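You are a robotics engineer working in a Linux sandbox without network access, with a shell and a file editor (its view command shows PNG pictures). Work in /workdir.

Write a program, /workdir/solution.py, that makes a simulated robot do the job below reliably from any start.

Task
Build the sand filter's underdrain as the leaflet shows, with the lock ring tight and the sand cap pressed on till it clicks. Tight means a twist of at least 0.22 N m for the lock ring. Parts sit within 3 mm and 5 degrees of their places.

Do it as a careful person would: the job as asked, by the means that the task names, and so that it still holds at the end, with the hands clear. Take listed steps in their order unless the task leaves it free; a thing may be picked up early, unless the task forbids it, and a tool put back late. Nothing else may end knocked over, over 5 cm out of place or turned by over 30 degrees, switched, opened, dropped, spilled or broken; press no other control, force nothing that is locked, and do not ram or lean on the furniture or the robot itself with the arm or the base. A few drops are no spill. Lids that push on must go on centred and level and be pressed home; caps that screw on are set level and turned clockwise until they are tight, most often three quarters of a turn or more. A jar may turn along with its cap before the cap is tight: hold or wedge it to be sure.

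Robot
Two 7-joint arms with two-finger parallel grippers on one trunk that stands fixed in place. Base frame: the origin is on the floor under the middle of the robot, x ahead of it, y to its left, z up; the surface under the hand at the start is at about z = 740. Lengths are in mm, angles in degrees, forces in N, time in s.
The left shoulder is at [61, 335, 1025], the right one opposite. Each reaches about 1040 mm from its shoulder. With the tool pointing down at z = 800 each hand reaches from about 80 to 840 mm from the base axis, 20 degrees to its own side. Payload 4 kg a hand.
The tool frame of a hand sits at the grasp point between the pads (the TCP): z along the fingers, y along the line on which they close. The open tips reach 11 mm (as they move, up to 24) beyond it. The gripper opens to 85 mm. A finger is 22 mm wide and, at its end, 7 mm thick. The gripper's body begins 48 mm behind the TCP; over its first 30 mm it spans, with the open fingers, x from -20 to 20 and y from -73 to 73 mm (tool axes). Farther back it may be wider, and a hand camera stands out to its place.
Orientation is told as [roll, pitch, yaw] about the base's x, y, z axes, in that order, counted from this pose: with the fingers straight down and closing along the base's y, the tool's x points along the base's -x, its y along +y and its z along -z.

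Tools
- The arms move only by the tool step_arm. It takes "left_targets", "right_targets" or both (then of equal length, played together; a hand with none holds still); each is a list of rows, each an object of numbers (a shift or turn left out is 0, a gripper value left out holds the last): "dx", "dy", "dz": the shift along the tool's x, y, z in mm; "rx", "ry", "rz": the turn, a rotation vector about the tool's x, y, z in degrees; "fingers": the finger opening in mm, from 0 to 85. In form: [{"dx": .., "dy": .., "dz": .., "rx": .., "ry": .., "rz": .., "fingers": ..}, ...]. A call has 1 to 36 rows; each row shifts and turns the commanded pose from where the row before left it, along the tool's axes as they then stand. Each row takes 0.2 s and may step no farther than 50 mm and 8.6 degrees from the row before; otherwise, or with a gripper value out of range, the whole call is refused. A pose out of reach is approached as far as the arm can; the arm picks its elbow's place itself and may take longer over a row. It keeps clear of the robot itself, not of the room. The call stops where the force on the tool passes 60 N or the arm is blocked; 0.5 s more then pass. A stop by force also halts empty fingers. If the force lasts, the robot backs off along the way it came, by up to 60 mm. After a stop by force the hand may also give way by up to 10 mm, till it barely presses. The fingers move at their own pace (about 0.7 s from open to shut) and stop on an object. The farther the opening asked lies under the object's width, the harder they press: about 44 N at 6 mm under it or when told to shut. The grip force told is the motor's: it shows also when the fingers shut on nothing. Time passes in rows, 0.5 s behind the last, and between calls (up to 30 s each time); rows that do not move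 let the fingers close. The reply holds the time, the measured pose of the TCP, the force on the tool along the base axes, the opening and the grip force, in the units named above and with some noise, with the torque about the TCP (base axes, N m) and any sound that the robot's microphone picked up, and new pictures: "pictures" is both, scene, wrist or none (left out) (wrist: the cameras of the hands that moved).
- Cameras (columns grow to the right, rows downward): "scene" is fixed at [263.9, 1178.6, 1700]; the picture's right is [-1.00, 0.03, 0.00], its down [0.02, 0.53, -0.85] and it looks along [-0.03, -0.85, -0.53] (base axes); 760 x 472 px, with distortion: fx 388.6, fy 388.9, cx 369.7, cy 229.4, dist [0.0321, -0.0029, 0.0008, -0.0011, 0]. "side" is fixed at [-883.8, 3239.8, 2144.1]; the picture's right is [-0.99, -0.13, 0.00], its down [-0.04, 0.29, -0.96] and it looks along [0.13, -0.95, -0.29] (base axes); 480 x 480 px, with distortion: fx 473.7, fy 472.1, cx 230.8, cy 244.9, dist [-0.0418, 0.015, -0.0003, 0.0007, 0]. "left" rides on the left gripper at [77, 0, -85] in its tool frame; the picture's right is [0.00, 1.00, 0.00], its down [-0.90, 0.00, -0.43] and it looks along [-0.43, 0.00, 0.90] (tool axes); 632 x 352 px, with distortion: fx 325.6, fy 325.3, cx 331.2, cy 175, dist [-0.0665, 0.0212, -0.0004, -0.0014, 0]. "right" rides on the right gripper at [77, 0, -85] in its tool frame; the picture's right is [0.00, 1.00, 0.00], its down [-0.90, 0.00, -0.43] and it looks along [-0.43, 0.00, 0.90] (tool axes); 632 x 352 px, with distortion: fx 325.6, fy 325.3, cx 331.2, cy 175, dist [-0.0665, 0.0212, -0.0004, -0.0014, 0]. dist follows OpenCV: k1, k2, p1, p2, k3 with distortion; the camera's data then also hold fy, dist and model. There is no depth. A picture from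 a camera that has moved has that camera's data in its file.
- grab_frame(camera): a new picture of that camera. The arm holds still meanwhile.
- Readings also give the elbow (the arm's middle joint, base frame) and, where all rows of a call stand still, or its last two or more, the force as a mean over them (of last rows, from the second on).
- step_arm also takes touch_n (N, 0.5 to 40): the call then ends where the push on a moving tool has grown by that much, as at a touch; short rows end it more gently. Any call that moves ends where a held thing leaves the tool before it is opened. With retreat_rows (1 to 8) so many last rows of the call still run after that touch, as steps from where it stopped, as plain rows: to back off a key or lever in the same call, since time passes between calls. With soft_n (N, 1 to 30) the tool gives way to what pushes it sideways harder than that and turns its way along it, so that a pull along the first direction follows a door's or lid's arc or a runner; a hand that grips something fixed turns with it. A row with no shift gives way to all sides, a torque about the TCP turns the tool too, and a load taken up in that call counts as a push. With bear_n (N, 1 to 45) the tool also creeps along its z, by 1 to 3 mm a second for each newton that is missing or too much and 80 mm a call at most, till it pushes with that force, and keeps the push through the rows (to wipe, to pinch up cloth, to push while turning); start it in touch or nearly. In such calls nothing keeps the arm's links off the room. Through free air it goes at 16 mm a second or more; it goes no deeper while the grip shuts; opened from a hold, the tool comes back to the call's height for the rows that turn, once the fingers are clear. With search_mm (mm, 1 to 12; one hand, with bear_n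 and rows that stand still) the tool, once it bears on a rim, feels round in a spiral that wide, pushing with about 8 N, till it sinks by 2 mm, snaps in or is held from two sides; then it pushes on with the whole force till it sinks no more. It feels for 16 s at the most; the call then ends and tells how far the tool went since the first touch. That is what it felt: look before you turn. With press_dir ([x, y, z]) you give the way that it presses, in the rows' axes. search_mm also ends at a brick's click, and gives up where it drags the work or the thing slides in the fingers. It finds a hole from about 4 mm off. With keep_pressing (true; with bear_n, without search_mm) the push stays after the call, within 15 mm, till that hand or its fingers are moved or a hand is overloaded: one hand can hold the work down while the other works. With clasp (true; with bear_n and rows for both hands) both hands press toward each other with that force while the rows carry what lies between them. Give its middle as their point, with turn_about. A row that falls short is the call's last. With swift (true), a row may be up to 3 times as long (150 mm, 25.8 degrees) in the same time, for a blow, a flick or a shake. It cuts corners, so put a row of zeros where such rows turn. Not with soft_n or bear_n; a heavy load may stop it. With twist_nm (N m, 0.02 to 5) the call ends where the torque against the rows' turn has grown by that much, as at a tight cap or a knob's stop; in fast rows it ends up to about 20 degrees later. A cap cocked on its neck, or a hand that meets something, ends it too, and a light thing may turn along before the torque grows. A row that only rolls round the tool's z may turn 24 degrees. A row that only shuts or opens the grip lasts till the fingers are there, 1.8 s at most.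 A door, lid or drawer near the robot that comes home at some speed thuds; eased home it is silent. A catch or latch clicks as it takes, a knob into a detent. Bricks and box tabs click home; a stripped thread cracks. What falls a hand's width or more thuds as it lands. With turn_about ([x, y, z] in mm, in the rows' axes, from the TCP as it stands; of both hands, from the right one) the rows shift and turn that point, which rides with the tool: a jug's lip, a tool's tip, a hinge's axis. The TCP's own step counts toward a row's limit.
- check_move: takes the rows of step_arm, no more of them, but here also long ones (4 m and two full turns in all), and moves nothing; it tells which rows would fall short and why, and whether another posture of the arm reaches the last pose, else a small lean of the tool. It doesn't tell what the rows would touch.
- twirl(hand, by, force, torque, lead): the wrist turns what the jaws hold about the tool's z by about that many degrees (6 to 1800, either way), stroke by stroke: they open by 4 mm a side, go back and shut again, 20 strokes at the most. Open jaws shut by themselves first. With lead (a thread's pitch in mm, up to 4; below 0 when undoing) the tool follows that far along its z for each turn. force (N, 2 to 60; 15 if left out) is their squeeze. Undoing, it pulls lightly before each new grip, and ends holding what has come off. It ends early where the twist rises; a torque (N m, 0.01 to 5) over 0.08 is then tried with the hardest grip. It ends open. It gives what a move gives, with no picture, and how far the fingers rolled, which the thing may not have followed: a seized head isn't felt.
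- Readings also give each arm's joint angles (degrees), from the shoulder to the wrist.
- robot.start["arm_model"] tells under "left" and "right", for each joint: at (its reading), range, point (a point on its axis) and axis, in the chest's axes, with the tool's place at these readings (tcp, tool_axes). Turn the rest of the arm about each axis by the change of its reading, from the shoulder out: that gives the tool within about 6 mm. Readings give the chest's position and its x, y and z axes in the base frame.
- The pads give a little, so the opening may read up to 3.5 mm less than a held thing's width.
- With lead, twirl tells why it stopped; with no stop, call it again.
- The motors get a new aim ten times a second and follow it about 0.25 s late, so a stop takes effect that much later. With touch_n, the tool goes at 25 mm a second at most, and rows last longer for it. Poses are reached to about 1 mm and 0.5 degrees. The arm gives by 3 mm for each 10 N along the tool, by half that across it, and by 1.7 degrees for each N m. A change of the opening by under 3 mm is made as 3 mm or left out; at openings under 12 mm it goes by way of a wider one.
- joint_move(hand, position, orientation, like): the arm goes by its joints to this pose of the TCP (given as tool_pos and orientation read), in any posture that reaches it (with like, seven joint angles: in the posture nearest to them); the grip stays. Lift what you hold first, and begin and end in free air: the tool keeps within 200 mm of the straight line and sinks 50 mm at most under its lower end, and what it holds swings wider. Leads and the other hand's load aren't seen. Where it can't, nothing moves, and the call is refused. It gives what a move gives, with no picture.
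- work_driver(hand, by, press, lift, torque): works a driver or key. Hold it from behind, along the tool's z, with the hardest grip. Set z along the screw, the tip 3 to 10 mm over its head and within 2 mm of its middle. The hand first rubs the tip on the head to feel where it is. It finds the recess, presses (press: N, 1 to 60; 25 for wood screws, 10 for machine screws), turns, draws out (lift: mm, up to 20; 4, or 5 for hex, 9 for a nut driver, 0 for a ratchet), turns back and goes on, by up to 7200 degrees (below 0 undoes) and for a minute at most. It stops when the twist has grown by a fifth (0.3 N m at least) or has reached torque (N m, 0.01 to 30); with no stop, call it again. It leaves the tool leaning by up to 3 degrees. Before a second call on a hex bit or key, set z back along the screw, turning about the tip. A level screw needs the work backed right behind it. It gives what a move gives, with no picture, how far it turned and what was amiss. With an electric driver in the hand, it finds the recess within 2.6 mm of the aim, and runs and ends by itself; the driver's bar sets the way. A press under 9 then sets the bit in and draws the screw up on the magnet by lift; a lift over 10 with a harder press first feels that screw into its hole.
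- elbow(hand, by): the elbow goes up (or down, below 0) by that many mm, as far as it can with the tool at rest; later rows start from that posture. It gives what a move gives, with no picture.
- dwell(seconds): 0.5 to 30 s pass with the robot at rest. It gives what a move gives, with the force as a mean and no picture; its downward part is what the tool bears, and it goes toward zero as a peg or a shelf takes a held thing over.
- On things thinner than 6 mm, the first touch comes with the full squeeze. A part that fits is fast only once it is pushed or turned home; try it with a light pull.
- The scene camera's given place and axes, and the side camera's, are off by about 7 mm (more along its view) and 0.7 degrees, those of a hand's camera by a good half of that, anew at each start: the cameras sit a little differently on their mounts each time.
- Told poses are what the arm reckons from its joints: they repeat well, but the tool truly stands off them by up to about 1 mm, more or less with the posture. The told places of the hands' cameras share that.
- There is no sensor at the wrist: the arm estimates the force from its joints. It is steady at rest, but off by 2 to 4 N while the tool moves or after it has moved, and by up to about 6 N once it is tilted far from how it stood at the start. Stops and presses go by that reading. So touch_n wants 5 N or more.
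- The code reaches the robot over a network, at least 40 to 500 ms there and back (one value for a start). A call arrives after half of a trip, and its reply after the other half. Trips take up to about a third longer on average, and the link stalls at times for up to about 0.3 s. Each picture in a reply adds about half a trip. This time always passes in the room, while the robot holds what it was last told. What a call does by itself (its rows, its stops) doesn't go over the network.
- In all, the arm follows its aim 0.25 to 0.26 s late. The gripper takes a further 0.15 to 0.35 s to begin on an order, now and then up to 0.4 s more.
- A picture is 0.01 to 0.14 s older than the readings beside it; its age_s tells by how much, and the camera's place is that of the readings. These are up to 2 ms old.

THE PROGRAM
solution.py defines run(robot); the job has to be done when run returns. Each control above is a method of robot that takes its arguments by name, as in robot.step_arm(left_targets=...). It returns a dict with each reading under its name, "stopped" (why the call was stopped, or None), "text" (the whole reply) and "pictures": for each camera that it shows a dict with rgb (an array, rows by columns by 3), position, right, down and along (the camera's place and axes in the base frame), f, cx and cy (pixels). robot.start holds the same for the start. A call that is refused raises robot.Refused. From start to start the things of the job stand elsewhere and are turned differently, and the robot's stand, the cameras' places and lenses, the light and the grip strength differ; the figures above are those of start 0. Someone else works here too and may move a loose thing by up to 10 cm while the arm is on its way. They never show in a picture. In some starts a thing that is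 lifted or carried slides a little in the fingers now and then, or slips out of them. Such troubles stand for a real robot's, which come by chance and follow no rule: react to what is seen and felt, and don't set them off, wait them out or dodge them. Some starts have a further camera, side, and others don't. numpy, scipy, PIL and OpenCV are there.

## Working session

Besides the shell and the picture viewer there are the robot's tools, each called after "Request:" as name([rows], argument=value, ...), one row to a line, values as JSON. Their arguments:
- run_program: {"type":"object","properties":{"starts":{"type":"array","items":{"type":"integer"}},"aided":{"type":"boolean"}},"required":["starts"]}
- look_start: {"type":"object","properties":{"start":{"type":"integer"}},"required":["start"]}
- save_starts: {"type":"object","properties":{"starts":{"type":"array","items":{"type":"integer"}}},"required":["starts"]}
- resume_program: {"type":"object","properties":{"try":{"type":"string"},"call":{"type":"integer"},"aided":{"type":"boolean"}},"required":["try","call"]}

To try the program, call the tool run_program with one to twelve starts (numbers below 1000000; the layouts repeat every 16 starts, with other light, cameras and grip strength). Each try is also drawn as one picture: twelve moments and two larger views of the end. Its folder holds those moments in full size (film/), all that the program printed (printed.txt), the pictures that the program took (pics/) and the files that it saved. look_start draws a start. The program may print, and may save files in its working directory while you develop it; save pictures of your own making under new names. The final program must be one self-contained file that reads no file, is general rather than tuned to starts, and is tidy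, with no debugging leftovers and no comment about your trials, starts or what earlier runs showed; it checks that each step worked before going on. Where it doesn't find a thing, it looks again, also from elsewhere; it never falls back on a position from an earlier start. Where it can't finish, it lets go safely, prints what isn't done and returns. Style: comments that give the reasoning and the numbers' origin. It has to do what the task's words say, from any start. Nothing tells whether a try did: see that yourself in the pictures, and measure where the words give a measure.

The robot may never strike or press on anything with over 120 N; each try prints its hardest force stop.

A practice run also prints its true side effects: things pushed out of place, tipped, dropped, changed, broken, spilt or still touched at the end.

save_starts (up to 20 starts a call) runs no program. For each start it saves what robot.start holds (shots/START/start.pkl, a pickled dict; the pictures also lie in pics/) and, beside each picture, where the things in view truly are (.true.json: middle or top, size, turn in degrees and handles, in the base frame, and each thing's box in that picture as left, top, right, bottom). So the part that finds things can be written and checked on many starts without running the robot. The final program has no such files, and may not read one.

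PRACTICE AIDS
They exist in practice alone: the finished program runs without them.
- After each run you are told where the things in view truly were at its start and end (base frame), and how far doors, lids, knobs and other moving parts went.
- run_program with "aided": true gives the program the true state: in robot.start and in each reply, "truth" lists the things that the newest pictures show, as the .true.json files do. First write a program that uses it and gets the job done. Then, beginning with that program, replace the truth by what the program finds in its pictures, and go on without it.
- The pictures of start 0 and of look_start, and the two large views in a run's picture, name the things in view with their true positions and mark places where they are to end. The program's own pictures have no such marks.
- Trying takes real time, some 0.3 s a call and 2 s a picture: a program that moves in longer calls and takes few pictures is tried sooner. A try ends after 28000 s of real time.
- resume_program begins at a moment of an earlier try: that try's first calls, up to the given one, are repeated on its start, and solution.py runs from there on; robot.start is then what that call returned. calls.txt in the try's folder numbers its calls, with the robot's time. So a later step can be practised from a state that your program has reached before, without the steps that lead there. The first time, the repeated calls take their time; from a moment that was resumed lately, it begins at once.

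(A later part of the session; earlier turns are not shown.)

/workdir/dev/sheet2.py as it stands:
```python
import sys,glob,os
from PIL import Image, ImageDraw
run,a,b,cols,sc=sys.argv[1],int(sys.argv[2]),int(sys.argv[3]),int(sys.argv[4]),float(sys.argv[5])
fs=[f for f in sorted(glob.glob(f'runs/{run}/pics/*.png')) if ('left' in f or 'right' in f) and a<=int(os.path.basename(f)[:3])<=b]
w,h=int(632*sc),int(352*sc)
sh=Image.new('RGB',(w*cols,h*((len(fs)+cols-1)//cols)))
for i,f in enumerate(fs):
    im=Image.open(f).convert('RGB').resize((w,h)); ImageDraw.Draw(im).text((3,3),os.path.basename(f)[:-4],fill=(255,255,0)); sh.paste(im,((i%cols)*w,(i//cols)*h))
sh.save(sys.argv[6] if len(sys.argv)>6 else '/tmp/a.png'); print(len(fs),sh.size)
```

```bash
cd /workdir && cat src/60_world.py src/65_grasps.py
```

```text
# ---------------------------------------------------------------------------
# What lies where.
# ---------------------------------------------------------------------------

class World:
    """The table and the things on it, kept up to date from every picture."""

    def __init__(self):
        self.table = TABLE
        self.border = None                      # outline of the table top, as far as seen
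        self.things = []

    def all(self, kind):
        return [t for t in self.things if t.kind is kind]

    def one(self, kind):
        return next(iter(self.all(kind)), None)

    def missing(self):
        return [kind for kind in PARTS + (HOLDER,)
                if sum(not t.doubt for t in self.all(kind)) < (8 if kind is LATERAL else 1)]

    def room_on_table(self, point):
        return cv2.pointPolygonTest(self.border, (float(point[0]), float(point[1])), True)

    def map_table(self, pictures):
        """The table top is the convex hull of all that shows its colour."""
        points = [] if self.border is None else [self.border]
        for picture in pictures:
            teal = cv2.morphologyEx((picture.classes == TEAL).astype(np.uint8), cv2.MORPH_OPEN, np.ones((15, 15)))
            if teal.any():
                corners = cv2.convexHull(cv2.findNonZero(teal))[:, 0]
                points.append(picture.on_plane(corners, Z * self.table)[:, :2].astype(np.float32))
        if not points:
            raise Setback("the table isn't in view")
        self.border = cv2.convexHull(np.vstack(points))[:, 0]

    def map_leaflet(self, pictures):
        """Search for the board as a white area with bare table before it and to both its sides."""
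        best, spans = np.array([800.0, 0.0, 0.0]), ((280, 20), (360, 30), (30, 5))
        for margin in (24, 6):
            ups, sides = np.array([0.1, 0.2, 0.3, 0.45])[:, None] * (139, 0, 263), np.linspace(-185, 185, 12)[:, None] * Y
            inside = np.vstack([sides + margin * unit((139, 0, 263)), ups + Y * (210 - margin), ups - Y * (210 - margin)])
            outside = np.vstack([sides - X * margin, ups + Y * (210 + margin), ups - Y * (210 + margin)])
            grid = np.stack(np.meshgrid(*[np.arange(-s, s + 0.1, d) for s, d in spans]), -1).reshape(-1, 3) + best
            score = np.zeros(len(grid))
            for yaw in np.unique(grid[:, 2]):
                rows = grid[:, 2] == yaw
                origins = np.column_stack([grid[rows, :2], np.full(rows.sum(), self.table)])[:, None]
                for picture in pictures:
                    a, b = (picture.class_at(picture.project((origins + points @ turn(Z * yaw).T).reshape(-1, 3)))
                            .reshape(rows.sum(), -1) for points in (inside, outside))
                    score[rows] += np.sum(((a == WHITE) & (b == TEAL)) - 1.0 * (a == TEAL), 1)
            best, spans = grid[score.argmax()], ((32, 4), (40, 5), (6, 1))
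        self.things = [t for t in self.things if t.kind is not LEAFLET]
        if score.max() > 12:
            self.things.append(Thing(LEAFLET, pose((*best[:2], self.table), turn(Z * best[2]))))

    def others(self, thing):
        return [t for t in self.things if t is not thing and not t.doubt]

    def track(self, picture, thing, window=12.0):
        """Refit a thing near its last pose. Returns the fit and the mean vote under it."""
        kind, others = thing.kind, self.others(thing)
        freedom = ON_TABLE if thing.ready(self.table) else PROPPED
        fit = refine([picture], kind, thing.pose, freedom, others=others, reaches=(3, 2, 1.5, 1.5))
        if fit.support < 0.85:
            fit = best_fit([fit, refind([picture], kind, thing.pose, window, freedom, others)])
        if kind is LATERAL and fit.share > 0.8:
            fit = right_way_round([picture], fit, freedom, others)
        return fit, coverage(picture, kind, fit.pose, evidence(picture, kind))[1]

    def locate(self, thing, pictures):
        """Find a thing that may have fallen over, or onto others, in pictures from different sides."""
        kind, others = thing.kind, self.others(thing)
        fits = [refine(pictures, kind, thing.pose, FREE, others=others)]
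        if fits[0].support > 0.6 and not thing.ready(self.table):
            fits += look_alikes(pictures, kind, fits[0], others)
        takens = [off_table(picture) for picture in pictures]
        for picture, taken in zip(pictures, takens):
            for other in others:
                if other.kind.colour in hues(kind) and picture.may_show(other):
                    taken |= grow(picture.silhouette(other.kind, other.pose), 8 if other.kind is LEAFLET else 2)
        tried = []
        for point in sightings(pictures, kind, takens, self.table):
            if max(f.support for f in fits) > 0.85 or len(tried) == 3:
                break
            views = [n for n, p in enumerate(pictures) if p.class_at(p.project(point[None]))[0] != HIDDEN][:3]
            if len(views) > 1 and all(norm(point - other) > 25 for other in tried):
                tried.append(point)
                fits += fit_anyhow([pictures[n] for n in views], kind, point, [takens[n] for n in views], others)
        fits = [f for f in fits
                if f.support > 0.6 and f.share > 0.35 and carry(f.pose, kind.mesh.points)[:, 2].min() > self.table - 5]
        log('   locate', kind.name, tried, [round(f.support, 2) for f in fits]) #D
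        if fits:
            thing.pose, thing.doubt = best_fit(fits).pose, 0.0
            if thing.ready(self.table, 6, 4):
                thing.settle(self.table)
                thing.pose = refine(pictures, kind, thing.pose, others=others).pose
            log('   located', thing.middle, 'tilt', thing.tilt, 'yaw', thing.yaw, 'low', thing.cloud[:, 2].min() - self.table) #D
        truth(kind.name) #D

    def observe(self, picture, skip=()):
        """Bring the map in line with a picture. Returns the things that it bears out."""
        taken, confirmed = off_table(picture), []
        for thing in self.things:
            if thing.doubt or not picture.may_show(thing):
                continue
            if thing.kind is not LEAFLET and not thing.built_in and thing not in skip:
                fit, vote = self.track(picture, thing)
                if fit.support > 0.65 and fit.share > 0.3 and vote > 0.2:
                    confirmed.append(thing)
                    if fit.share > 0.55:
                        thing.pose = fit.pose
                elif fit.share > 0.3 and (vote < -0.2 or fit.share > 0.7 and fit.support < 0.55 and thing.kind is not PIPE):
                    thing.doubt = 100.0         # it is gone from there, by 10 cm at most if someone moved it
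                    continue
            taken |= grow(picture.silhouette(thing.kind, thing.pose), 8 if thing.kind is LEAFLET else 3)
        unsure = [t for t in self.things if t not in confirmed and not t.built_in and t not in skip]
        kinds = [kind for kind in PARTS + (HOLDER,) if kind in self.missing() or any(t.kind is kind for t in unsure)]
        for kind, fit in detect(picture, kinds, taken, self.table, self.others(None)):
            found = Thing(kind, fit.pose)
            if fit.support < 0.7 or fit.share < 0.55 or self.room_on_table(found.middle) < 0:
                continue
            # It is a thing that was missed at its place, else a new one, else one that has moved unseen.
            same = sorted((t for t in unsure if t.kind is kind), key=lambda t: (not t.doubt, norm(t.middle - found.middle)))
            near = [t for t in same if norm(t.middle - found.middle) < (25 if not t.doubt else 130)]
            if not near and len(self.all(kind)) < (8 if kind is LATERAL else 1):
                self.things.append(found)
            elif same:
                found = (near + same)[0]
                unsure.remove(found)
            else:
                continue
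            # One picture isn't enough to tell how a fallen thing lies.
            found.pose = fit.pose
            found.doubt = 0.0 if found.ready(self.table) else 30.0
            confirmed.append(found)
        return confirmed

    def calibrate(self, arm, pictures):
        """Find the mount, and the table's height, at which the things keep their places in all these pictures."""
        things = [t for t in self.others(None) if t.kind in PARTS and t.kind is not PIPE]
        motion, errors = np.zeros(6), [np.inf]
        for window in (14, 4):
            seen = []
            for picture in pictures:
                for i, thing in enumerate(things):
                    if picture.may_show(thing):
                        fit, vote = self.track(picture, thing, window)
                        if fit.support > 0.7 and fit.share > 0.7 and vote > 0.3:
                            seen.append((picture, i, picture.project(carry(fit.pose, [thing.kind.middle]))[0]))
            if len(seen) < 12:
                return False
            middles = np.array([t.middle for t in things])

            def misfit(x):
                mount = moved(GIVEN_MOUNT, GIVEN_MOUNT, x[:6])
                places = middles + np.column_stack([x[7:].reshape(-1, 2), np.full(len(things), x[6])])
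                for picture in pictures:
                    picture.mount_at(mount)
                pixels = np.concatenate([p.project(places[i:i + 1])[0] - pixel for p, i, pixel in seen])
                # The task gives the mount's error as about 4 mm and 0.4 degrees; a sighting is good to 0.5 px.
                return np.concatenate([pixels / 0.5, x[:3] / 8, x[3:6] / 0.8, x[6:] / 30])

            x = least_squares(misfit, np.concatenate([motion, np.zeros(1 + 2 * len(things))]), loss="soft_l1").x
            errors, motion = np.abs(misfit(x)[:2 * len(seen)]) * 0.5, x[:6]
            for thing, shift in zip(things, x[7:].reshape(-1, 2)):
                thing.pose = shifted(thing.pose, (*shift, 0))
            self.set_table(self.table + x[6])
        arm.mount, arm.table = moved(GIVEN_MOUNT, GIVEN_MOUNT, motion), self.table
        return np.median(errors) < 0.8

    def set_table(self, height):
        for thing in self.things:
            thing.pose = shifted(thing.pose, Z * (height - self.table))
        self.table = height

    def obstacles(self, but=()):
        """Points on all things; one that has gone astray blocks the whole patch where it may be."""
        clouds = [np.zeros((0, 3))]
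        for thing in self.things:
            if thing not in but:
                clouds.append(thing.cloud)
                if thing.doubt and thing.kind is PIPE:
                    clouds += [thing.cloud[::20] + r * level(a) for r in (50, 100) for a in range(0, 360, 20)]
        return np.vstack(clouds)


def clearance(arm, p, opening, points, limit=40.0):
    """The least distance from the hand at pose p, its forearm and what it holds, to these points."""
    boxes = hand_boxes(opening)
    local = carry(inverse(p), points)
    local = local[(np.abs(local[:, :2]).max(1) < 100 + limit) & (local[:, 2] < boxes[0, 1, 2] + limit)]
    wrist, back = backed(p, HAND)[:3, 3], -arm.forearm(p)
    tall = points[points[:, 2] > wrist[2] - 50 - limit] - wrist
    forearm = np.linalg.norm(tall - np.clip(tall @ back, 0, FOREARM)[:, None] * back, axis=1) - 50       # it is 100 thick
    gap = min(gap_to_boxes(boxes, local), forearm.min(initial=limit))
    if arm.held is not None:
        gap = min(gap, thing_clearance(arm.held.kind, p @ arm.grip, points, limit))
    return gap


def headroom(arm, p, opening):
    """How far the hand behind the pads stays over the table."""
    return lowest(hand_boxes(opening)[2:], p) - arm.table


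def thing_clearance(kind, at, points, limit=40.0):
    """The least distance from the cylinder round a thing to these points."""
    local = carry(inverse(at), points) - kind.middle
    out = np.maximum(np.hypot(local[:, 0], local[:, 1]) - kind.radius, 0)
    beyond = np.maximum(np.abs(local[:, 2]) - kind.length / 2, 0)
    return float(np.hypot(out, beyond).min(initial=limit))


# ---------------------------------------------------------------------------
# Where the fingers can take a thing.
# ---------------------------------------------------------------------------

Grasp = namedtuple("Grasp", "cost arm tool width opening")
LEANS = (0, 8, -8, 16, -16, 24, -24, 32, -32)


def standing_grasps(thing):
    """Tool poses round a thing that stands, each with its lean."""
    kind = thing.kind
    # The pipe is built in as it is taken, and only a lean with the camera up leaves the hub in view under it.
    for pitch in [p for p in LEANS if p >= 0 or kind is not PIPE]:
        for yaw in range(0, 360, 15):
            axes = tool_axes(yaw, pitch)
            # A leaning pad hangs lowest at one corner, so it meets the thing 5 mm from that corner.
            tip = (-6 * np.sign(round(axes[2, 0], 3)) * (not kind.aside), kind.aside, tip_reach(kind.width - 3))
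            point = carry(thing.pose, Z * kind.tips) + Z * (11 - abs(tip[0])) * abs(axes[2, 0])
            yield abs(pitch), pose(point - axes @ tip, axes), kind.width


def lying_grasps(thing, table):
    """Tool poses across a lateral that lies. The only one without a lean has the camera over the knob."""
    width = thing.kind.width
    corners = np.array([(x, side * (w / 2 + 7), tip_reach(w))
                        for x in (-11, 11) for side in (-1, 1) for w in (width, width + 16)])
    for reverse in (0, 180):
        for pitch in LEANS:
            for roll in (0, 7, -7, 14, -14):
                axes = tool_axes(heading(thing.axis) + reverse, pitch, roll)
                # The tips pass the axis by 11 mm if that keeps them 2 mm over the table, and by 4 at the least.
                tool = pose(thing.middle - axes[:, 2] * (tip_reach(width) - 11), axes)
                short = max(table + 2 - carry(tool, corners)[:, 2].min(), 0) / -axes[2, 2]
                if short < 7:
                    yield np.hypot(pitch, roll) + reverse / 180, backed(tool, short), width


def usual_grasps(thing, table):
    return lying_grasps(thing, table) if thing.kind is LATERAL else standing_grasps(thing)


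def righting_pitch(kind, axis):
    """The tool's pitch at which a thing rests in its usual way, if it is held with its axis so."""
    angle = heading((-axis[2], -axis[0]))
    return min((wrap(sign * kind.tilts[0] - angle) for sign in (1, -1)), key=abs)


def odd_grasps(thing, table):
    """Tool poses across a thing that lies anyhow, each with a measure of how awkward it is to take and set right.

    Near the table the hand can lean by 45 degrees with the camera down and by 60 with it up."""
    kind, points = thing.kind, np.vstack([thing.cloud, carry(thing.pose, thing.kind.mesh.points)])
    across = np.cross(Z, thing.axis) if 1 < thing.tilt < 179 else thing.pose[:3, 1]
    for line in (turn(thing.axis * spin) @ unit(across) for spin in range(0, 360, 15)):
        for way in (turn(line * pitch) @ -thing.axis for pitch in np.arange(0, 360, 7.5) if abs(line[2]) < 0.6):
            axes, lean = np.column_stack([np.cross(line, way), line, way]), angle_between(way, -Z)
            pitch = righting_pitch(kind, thing.axis @ axes)
            awkward = (lean + 0.7 * abs(pitch) + 3 * max(pitch - 60, -45 - pitch, 0) + 30 * abs(line[2])) / 2
            for n, (width, z) in enumerate(kind.pinches if lean < 61 else ()):
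                # Where the pads meet it: off their middle, and back from their tips. The last is their lowest corner.
                for aside, depth in ((0, 11), (0, 7), (0, 4), (-7 * np.sign(axes[2, 0]), 4)):
                    tool = pose(carry(thing.pose, Z * z) - axes @ (aside, kind.aside, tip_reach(width) - depth), axes)
                    boxes = hand_boxes(width + 6)
                    if lowest(boxes[:2], tool) > table + 1.5 and gap_to_boxes(boxes, carry(inverse(tool), points)) > 0.7:
                        yield awkward + 2 * n + (11 - depth + abs(aside)) / 2, tool, width
                        break


def viewpoint(tool):
    """Back from a grasp and to the side, so that the thing shows near the picture's middle."""
    return tool @ pose((-20, 0, -70))
```

```bash
cd /workdir && cat src/70_hands.py
```

```text
# ---------------------------------------------------------------------------
# Moving about, finding things, picking them up and setting them down.
# ---------------------------------------------------------------------------

PIPE_SLIDE = 43                                 # how far the pipe can slide down before it leaves the finger tips


class Hands:
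    """Both arms, of which one works at a time."""

    def __init__(self, robot):
        self.robot = robot
        self.arms = self.left, self.right = Arm(robot, "left"), Arm(robot, "right")
        self.world = World()
        self.working = None
        self.misses = []                        # grasps that didn't work
        self.searches = 0
        self.prepared = False

    def other(self, arm):
        return self.left if arm is self.right else self.right

    def travel(self, arm, target, fingers=None):
        """Take the hand to a pose by the lowest way that clears everything."""
        other = self.other(arm)
        points = np.vstack([self.world.obstacles(but=[arm.held]), carry(other.tool, box_cloud(hand_boxes(other.opening)))])
        opening = max(arm.opening, fingers or 0)

        def gap_at(p):
            low = lowest(hand_boxes(opening), p)
            if arm.held is not None:
                low = min(low, carry(p @ arm.grip, arm.held.kind.cloud)[:, 2].min())
            return min(clearance(arm, p, opening, points), low - self.world.table)

        # Things are known to a few mm, so 20 is ample; near its ends a way can't be clearer than they are.
        wanted = np.clip(min(gap_at(arm.aim), gap_at(target)) - 1, 0.5, 20)
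        # The pipe may hang lower than it was taken, so it is lifted before it goes across.
        least = (max if arm.held is not None and arm.held.kind is PIPE else min)(arm.aim[2, 3], target[2, 3])
        for other_way in (False, True):
            best = (-np.inf, None)
            for height in np.arange(least, max(1130, least + 1, arm.aim[2, 3] + 1), 25):
                route = arm.route(target, height, other_way)
                halves = [blend(a, b, 0.5) for a, b in zip([arm.aim] + route, route)]
                gap = min(map(gap_at, route + halves))
                if gap >= best[0]:
                    best = gap, route
                if gap >= wanted:
                    break
            stop = arm.follow(best[1] + [target], fingers)
            if stop:
                raise Setback("%s hand: %s" % (arm.side, stop))
            if arm.is_at(target, 5, 3):
                return
            arm.raise_elbow()
        raise Setback("the %s hand can't get there" % arm.side)

    def park(self, arm):
        """Out of the other arm's way and above the leaflet's height."""
        place = np.array([440, arm.sign * 540, self.world.table + 330])
        if norm(arm.aim[:3, 3] - place) > 10:
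            yaw = yaw_of(arm.aim)
            turned = [pose(place, tool_axes(yaw + d)) for d in (0, 30, -30, 60, -60)]
            self.travel(arm, next(p for p in turned if abs(arm.twist(p)) < 155))
        if arm.flipped:
            arm.unflip()
        arm.raise_elbow()

    def overview(self, arm, shift=0.0, spin=0.0):
        """Pictures of this arm's half of the table, from higher than anything on it.

        The last looks straight down before the leaflet, against which white parts don't show from the front."""
        pictures = []
        for x, y, yaw, pitch in ((500, 60, 0, -8), (460, 250, 40, 6), (400, 470, 60, 12), (540, 400, 40, -10),
                                 (490, 110, 160, 3), (770, 200, 180, 25)):
            place = x + shift, arm.sign * (y + shift), self.world.table + 360
            self.travel(arm, arm.within_reach(pose(place, tool_axes(arm.sign * (yaw + spin), pitch))), fingers=85)
            pictures.append(arm.look())
        return pictures

    def survey(self):
        pictures = {}
        self.park(self.right)
        for arm in self.arms:
            pictures[arm] = self.overview(arm)
            self.park(arm)
        everything = pictures[self.left] + pictures[self.right]
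        self.world.map_table(everything)
        self.world.map_leaflet(everything)
        for picture in everything:
            self.world.observe(picture)
        return pictures

    def calibrate(self, arm, pictures):
        """Look at a cluster of parts from all round, leaning both ways, and solve for the camera's mount."""
        parts = [t.middle for t in self.world.others(None) if t.kind in PARTS and t.kind is not PIPE]
        points = self.world.obstacles()
        spots = [np.array([x, arm.sign * y, self.world.table]) for x in range(420, 621, 40) for y in range(60, 341, 40)]
        spots.sort(key=lambda s: -sum(np.exp(-(norm(p - s) / 150) ** 2) for p in parts))
        for spot in spots[:12:4]:
            for twist, pitch in ((140, 0), (85, -28), (30, 20), (-30, -25), (-85, 20), (-140, -5)):
                yaw = heading(spot - arm.shoulder) + 180 - twist
                for distance in range(130, 331, 25):
                    view = backed(pose(spot, tool_axes(yaw, pitch)), distance)
                    if arm.reaches(view) and clearance(arm, view, 85, points) >= 35:
                        self.travel(arm, view, fingers=85)
                        pictures.append(arm.look())
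                        break
            if self.world.calibrate(arm, pictures):
                return self.park(arm)
        raise Setback("the %s camera's mount couldn't be measured" % arm.side)

    def prepare(self):
        pictures = self.survey()
        for arm in self.arms:
            self.calibrate(arm, pictures[arm])
        everything = pictures[self.left][:6] + pictures[self.right][:6]
        self.world.border = None
        self.world.map_table(everything)
        self.world.map_leaflet(everything)
        for arm in self.arms:
            for picture in pictures[arm]:
                self.world.observe(picture)
        self.prepared = True

    def use(self, arm):
        if self.working not in (None, arm):
            self.park(self.working)
        self.working = arm
        self.world.set_table(arm.table)
        return arm

    def look(self, arm):
        picture = arm.look()
        self.world.observe(picture, skip=[arm.held])
        return picture

    def best_grasp(self, thing, grasps, arms=None, max_lean=np.inf):
        """The least awkward of these grasps that is in reach and clear of the other things, or None."""
        points = self.world.obstacles(but=[thing])
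        best = None
        for lean, tool, width in sorted(grasps(thing, self.world.table), key=lambda grasp: grasp[0]):
            for arm in (arms or self.arms) if lean <= max_lean and (best is None or 2 * lean < best.cost) else ():
                twist, way = abs(arm.twist(tool)), (tool, backed(tool, 35), viewpoint(tool))
                if twist > 160 or not all(map(arm.reaches, way)) or headroom(arm, tool, width + 16) < 7:
                    continue
                cost = 2 * lean + 0.02 * twist + 0.2 * max(twist - 120, 0) + 6 * (arm is not self.working)
                cost += 15 * sum(miss.arm is arm and alike(miss.tool, tool, 20, 40) for miss in self.misses)
                for play in (16, 8):            # how much wider than the thing the fingers come down
                    if best is None or cost < best.cost:
                        gap = min(clearance(arm, p, width + play, points) for p in way)
                        total = cost + (16 - play) + 3 * max(12 - gap, 0)
                        if gap > 2 and (best is None or total < best.cost):
                            best = Grasp(total, arm, tool, width, width + play)
        return best

    def any_grasp(self, thing):
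        return thing.ready(self.world.table) and self.best_grasp(thing, usual_grasps) or self.best_grasp(thing, odd_grasps)

    @staticmethod
    def come_down(arm, tool):
        """Bring the open fingers round a thing, the last 45 mm along their own line."""
        if arm.follow(straight(arm.aim, backed(tool, 45)) + straight(backed(tool, 45), tool, 15), touch_n=8):
            raise Setback("the fingers met something on their way down")
        if not arm.is_at(tool, 1.0, 1.0):
            arm.settle(tool, 0.8)

    def pick(self, thing, grasp):
        arm, kind = self.use(grasp.arm), thing.kind
        planned, relative = thing.pose, inverse(thing.pose) @ grasp.tool
        log('PICK', kind.name, thing.middle, arm.side, 'cost', grasp.cost, 'rpy', np.round(to_rpy(grasp.tool[:3, :3])), 'twist', arm.twist(grasp.tool)) #D
        self.misses.append(grasp)               # until it has worked
        self.travel(arm, viewpoint(grasp.tool), fingers=grasp.opening)
        arm.raise_elbow()
        if thing not in self.world.observe(arm.look()):
            thing.doubt = max(thing.doubt, 30.0)
        if thing.doubt or not alike(planned, thing.pose, 10, 10):
            raise Setback("the %s isn't where it was" % kind.name)
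        tool = thing.pose @ relative
        self.come_down(arm, tool)
        # It may have been moved while the hand came down. This slanting view is less exact than
        # the one from above, so it serves as the reference for later views of the held thing.
        fit = refine([arm.look()], kind, thing.pose, (4, 2, 4, 0.3, 6, 2), arm.tool[:3, :3], self.world.others(thing))
        log('   at grasp', fit.support, fit.share, 'shift', (carry(fit.pose, kind.middle) - thing.middle) @ arm.tool[:3, :3], turn_vector(fit.pose[:3, :3] @ thing.pose[:3, :3].T) @ arm.tool[:3, :3], 'in tool', (inverse(arm.tool) @ thing.pose)[:3, 3], 'q', arm.joints) #D
        if fit.support < 0.55 or norm(carry(fit.pose, kind.middle) - thing.middle) > 4:
            raise Setback("the %s isn't between the fingers" % kind.name)
        arm.bias = inverse(arm.tool) @ fit.pose @ inverse(thing.pose) @ arm.tool
        arm.set_fingers(grasp.width - 11)
        log('   closed', arm.opening, arm.reply[arm.side + '_finger_force'], arm.force) #D
        if not grasp.width - 6 < arm.opening < grasp.width + 2:
            raise Setback("the fingers didn't close on the %s" % kind.name)
        arm.hold(thing, thing.pose)
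        arm.pinched = arm.opening
        self.expect(arm.nudge(Z * 25))
        self.misses.pop()
        return arm

    @staticmethod
    def expect(stop):
        if stop:
            raise Setback(stop)

    def check_grip(self, arm, picture):
        """See how the held thing sits now. Between flat pads it can only slide, or turn about the closing line."""
        thing, axes = arm.held, arm.tool[:3, :3]
        pinch = arm.tool @ pose(Z * (tip_reach(arm.opening) - 8))

        def fit_from(*motion):
            start = moved(arm.tool @ arm.bias @ arm.grip, pinch, np.array(motion))
            fit = refine([picture], thing.kind, start, (4, 1, 4, 0.3, 6, 0.3), axes)
            return fit._replace(pose=arm.tool @ inverse(arm.tool @ arm.bias) @ fit.pose)

        fit = fit_from(0, 0, 0, 0, 0, 0)
        if fit.support < 0.9:
            down = unit(-axes[2] * (1, 0, 1))
            slips = range(0, PIPE_SLIDE if thing.kind is PIPE else 10, 3)
            tried = [fit_from(*down * slip, 0, swivel, 0) for slip in slips for swivel in range(-15, 16, 5)]
            fit = max(tried, key=lambda f: f.support - 0.002 * norm(f.pose[:3, 3] - thing.pose[:3, 3]))
        d = inverse(arm.tool) @ fit.pose @ inverse(arm.grip) #D
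        log('   grip', arm.grip[:3, 3], 'free', fit.support, fit.share, (carry(fit.pose, thing.kind.middle) - thing.middle) @ axes, turn_vector(d[:3, :3]), arm.opening) #D
        if fit.support < 0.5:
            raise Setback("the %s isn't in the fingers as it was taken" % thing.kind.name)
        arm.hold(thing, fit.pose)

    def lower(self, arm, depth, touch=7):
        """Go down until the load is taken or depth is passed. Returns how far the tool got."""
        start = arm.tool[2, 3]
        stop = arm.nudge(-Z * depth, step=4, touch_n=touch)
        if stop and "changed by as much" not in stop:
            raise Setback(stop)
        return start - arm.tool[2, 3]

    def let_go(self, arm):
        thing, arm.held = arm.held, None
        arm.set_fingers(arm.opening + (8 if thing.kind.aside else 14))
        self.expect(arm.follow(straight(arm.aim, backed(arm.aim, 45), 15)
                               + straight(backed(arm.aim, 45), arm.within_reach(viewpoint(arm.aim)))))

    def set_down(self, arm, at):
        thing, depth = arm.held, 150
        above = shifted(at, Z * (PIPE_SLIDE + 7 if thing.kind is PIPE else 25))
        self.travel(arm, above @ inverse(arm.grip))
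        with suppress(Setback):                 # if it isn't seen how it is held, touch alone has to tell
            self.check_grip(arm, self.look(arm))
            depth = 32
        if thing_clearance(thing.kind, at, self.world.obstacles(but=[thing])) < 4:
            raise Setback("the place for the %s is taken" % thing.kind.name)
        if thing.kind is PIPE:                  # it topples from 8 degrees on
            self.expect(arm.go(shifted(at, Z * 25) @ inverse(arm.grip)))
        pads = lowest(hand_boxes(arm.opening)[:2], arm.tool) - self.world.table
        self.lower(arm, min(depth, pads + 1, headroom(arm, arm.tool, arm.opening + 14) - 5))
        log('   set down', thing.pose[:3, 3], 'wanted', at[:3, 3], 'tilt', thing.tilt) #D
        thing.settle(self.world.table)
        self.let_go(arm)
        self.look(arm)

    def drag(self, thing):
        """Where no grasp has room, the shut fingers stand in the thing's hole or on its top, and draw it clear."""
        world, points = self.world, self.world.obstacles(but=[thing])
        ways = [level(a) * 60 for a in range(0, 360, 15)]
        way = max((w for w in ways if world.room_on_table(thing.middle + w) > thing.kind.size), default=np.zeros(3),
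                  key=lambda w: sum(thing_clearance(thing.kind, shifted(thing.pose, w * s), points) for s in (0.2, 0.5, 1)))
        point = np.append(thing.middle[:2], thing.cloud[:, 2].max() + tip_reach(0))
        tools = [(arm, pose(point, tool_axes(yaw))) for arm in self.arms for yaw in range(0, 360, 30)]

        def room(arm, tool):
            return min(clearance(arm, shifted(tool, s), 0, points, 15) for s in (-Z * 8, way)) - abs(arm.twist(tool)) / 99

        options = [(room(arm, tool), arm, tool) for arm, tool in tools if arm.reaches(tool) and arm.reaches(shifted(tool, way))]
        gap, arm, tool = max(options, key=lambda option: option[0], default=(-1, None, None))
        log('DRAG', thing.kind.name, thing.middle, way, gap) #D
        if gap < 0:
            raise Setback("the fingers can't get at the %s" % thing.kind.name)
        self.travel(self.use(arm), backed(tool, 20), fingers=0)
        depth = lowest(hand_boxes(0), arm.tool) - world.table - 4
        if self.lower(arm, depth) < depth - 2:
            arm.nudge(-Z * 2.5)                 # about 6 N, for the tips to take it along
        arm.nudge(way, step=8)
        thing.pose, thing.doubt = shifted(thing.pose, way), 60.0
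        self.expect(arm.nudge(Z * 60))

    def withdraw(self, arm):
        """Take stock of what a hand holds after a setback, and draw it back till it is clear of everything."""
        arm.rest()
        thing = arm.held
        if thing is not None and arm.opening < arm.pinched - 5:
            print("The %s slipped out of the fingers." % thing.kind.name)
            arm.held, thing.doubt = None, 100.0
            thing.settle(self.world.table)
        elif thing is None and arm.opening > 3 and arm.squeeze > 3:
            arm.set_fingers(arm.opening + 14)
        points = self.world.obstacles(but=[arm.held])
        way = -arm.aim[:3, 2] if arm.held is None else Z
        clear = [d for d in range(0, 151, 10) if clearance(arm, shifted(arm.aim, way * d), arm.opening, points) > 12]
        distance = max(min(clear, default=150), self.world.table + 70 - arm.aim[2, 3])
        if distance > 0:
            arm.go(arm.within_reach(shifted(arm.aim, way * distance), lean=0), 15)

    def look_round(self, thing):
        """Three pictures of the place where a thing was last seen."""
        def awkward(arm):                       # 450 from the shoulder is the middle of a hand's range
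            return abs(norm((thing.middle - arm.shoulder)[:2]) - 450) + 150 * (arm is not self.working)

        arm = self.use(min(self.arms, key=awkward))
        toward, middle, pictures = heading(thing.middle - arm.shoulder), thing.middle, []
        up = max(self.world.table + 290 - middle[2], 150)
        for twist in np.copysign(110, arm.twist(arm.tool)) * np.array([1, 0, -1]) + wrap(self.searches * 23, 60):
            axes = tool_axes(toward + 180 - twist)
            self.travel(arm, arm.within_reach(pose(middle + up * (Z + axes[:, 0] / 4), axes)), fingers=85)
            pictures.append(self.look(arm))
        return pictures

    def search(self):
        """Look for what is missing: first round where it was last seen, then over the whole table."""
        for thing in self.world.things:
            if thing.doubt:
                self.world.locate(thing, self.look_round(thing))
        self.searches += 1                      # each search looks from other places
        for arm in self.arms:
            if self.world.missing():
                pictures = self.overview(self.use(arm), wrap(self.searches * 47, 120), self.searches * 17 % 40)
                for picture in pictures:
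                    self.world.observe(picture)
                for thing in self.world.things:
                    if thing.doubt:
                        self.world.locate(thing, pictures)
        if self.world.missing():
            raise Setback("not found: " + ", ".join(kind.name for kind in self.world.missing()))
```

```bash
cd /workdir && python3 dev/sheet2.py 072_start434 70 135 4 0.6 /tmp/a.png; python3 dev/sheet2.py 072_start434 205 282 4 0.6 /tmp/b.png; cat dev/debug.py
```

```text
16 (1516, 844)
20 (1516, 1055)
# ---- dev only: logging
import pickle as _pk, time as _tm
np.set_printoptions(precision=2,suppress=True,linewidth=170)
_N=[0]; _JOB=[None]
_LOG=open('log.txt','w',buffering=1) if __name__!='solution' or True else None
def log(*a): print('[%.0f]'%max(x.reply['clock'] for x in _JOB[0].arms) if _JOB[0] else '',*[round(float(v),2) if isinstance(v,(float,np.floating)) else v for v in a],file=_LOG)
_look=Arm.look
def _look2(self):
    p=_look(self); _N[0]+=1; p.n=_N[0]
    w=_JOB[0].world
    d={k:v for k,v in p.data.items() if k!='rgb'}
    cv2.imwrite('p%03d.png'%p.n,np.asarray(p.data['rgb'])[:,:,::-1])
    _pk.dump(dict(data=d,tool=p.tool,opening=self.opening,mount=None if self.mount is GIVEN_MOUNT else self.mount,table=w.table,border=w.border,side=self.side,
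        things=[(t.kind.name,t.pose,t.built_in,t.doubt,t is self.held) for t in w.things]),open('p%03d.pkl'%p.n,'wb'))
    log('  pic',p.n,self.side,self.tool[:3,3])
    return p
Arm.look=_look2
_follow=Arm.follow
def _follow2(self,poses,fingers=None,**o):
    r=_follow(self,poses,fingers,**o)
    known=('left','right','chest','clock','stopped in')
    extra=[l for l in self.reply['text'].split('\n') if not l.startswith(known) or 'short' in l]
    if r and 'changed by as much' not in r: extra.append(r)
    if extra: log('   follow',self.side,o,self.tool[:3,3],'F',self.force,'open',self.opening,' | '.join(extra)[:330])
    return r
Arm.follow=_follow2
_call=Arm.call
def _call2(self,c,**a):
    r=_call(self,c,**a)
    log('   call',c,a,self.tool[:3,3],self.joints,'F',self.force,' | '.join(l for l in r['text'].split('\n') if not l.startswith(('left','right','chest','clock')))[:500]); return r
Arm.call=_call2
_init=Job.__init__
_C=[0]
class _Count:
    def __init__(s,r): s.r=r
    def __getattr__(s,k):
        v=getattr(s.r,k)
        if k in('start','Refused'): return v
        def f(*a,**b):
            _C[0]+=1; return v(*a,**b)
        return f
def _init2(self,robot): _init(self,_Count(robot)); _JOB[0]=self
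Job.__init__=_init2
def dump_world(w):
    for t in w.things: log('    ',t.kind.name,t.middle,'tilt',angle_between(t.axis,Z),'yaw',heading(t.axis if t.kind is LATERAL else t.pose[:3,0]),'doubt',t.doubt)
def save_state(job,name):
    w=job.world; extra={k:v for k,v in job.__dict__.items() if k not in ('robot','arms','left','right','world','working','misses')}
    _pk.dump(dict(table=w.table,border=w.border,things=[(t.kind.name,{k:v for k,v in t.__dict__.items() if k!='kind'}) for t in w.things],
      extra=extra,working=job.working and job.working.side,n=_N[0],arms=[(a.mount,getattr(a,'table',740),a.aim,(a.grip,a.bias),w.things.index(a.held) if a.held else None) for a in job.arms]),open(name+'.state','wb'))
    log('STATE',name,'calls',_C[0])
def load_state(job,s):
    K={k.name:k for k in PARTS+(HOLDER,LEAFLET)}; w=job.world; w.table,w.border=s['table'],s['border']; w.things=[]
    for n,d in s['things']: t=Thing(K[n],None); t.__dict__.update(d); w.things.append(t)
    for a,(m,t,aim,g,h) in zip(job.arms,s['arms']): a.mount,a.table,a.aim,(a.grip,a.bias),a.held=m,t,aim,g if isinstance(g,tuple) else (g,np.eye(4)),None if h is None else w.things[h]
    job.prepared=True
    for a in job.arms: a.pinched=a.opening
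    job.__dict__.update(s['extra']); job.working=s['working'] and getattr(job,s['working']); _N[0]=s['n']
_TRUTH=[None]
class _Count:
    def __init__(s,r): s.r=r
    def __getattr__(s,k):
        v=getattr(s.r,k)
        if k in('start','Refused'): return v
        def f(*a,**b):
            _C[0]+=1; r=v(*a,**b)
            if r.get('truth'): _TRUTH[0]=r['truth']
            return r
        return f
def truth(*names):
    t=_TRUTH[0]
    if isinstance(t,dict): t=t.get('things',t)
    for x in t or ():
        if any(n in x['name'] for n in names): log('      TRUE',{k:v for k,v in x.items() if k not in('box','boxes')})
def txt(r): return ' | '.join(l for l in r['text'].split('\n') if not l.startswith(('chest','clock','left','right')))

_M=[0]
def mark(job):
    _M[0]+=1; save_state(job,'s%02d'%_M[0])
_run=run
def run(robot):
    import traceback
    try: _run(robot)
    except Exception: print(traceback.format_exc()[-1200:]); log(traceback.format_exc())
_prepare=Job.prepare
def _prepare2(self): _prepare(self); dump_world(self.world); save_state(self,'s00')
Job.prepare=_prepare2
PATIENCE=7
```

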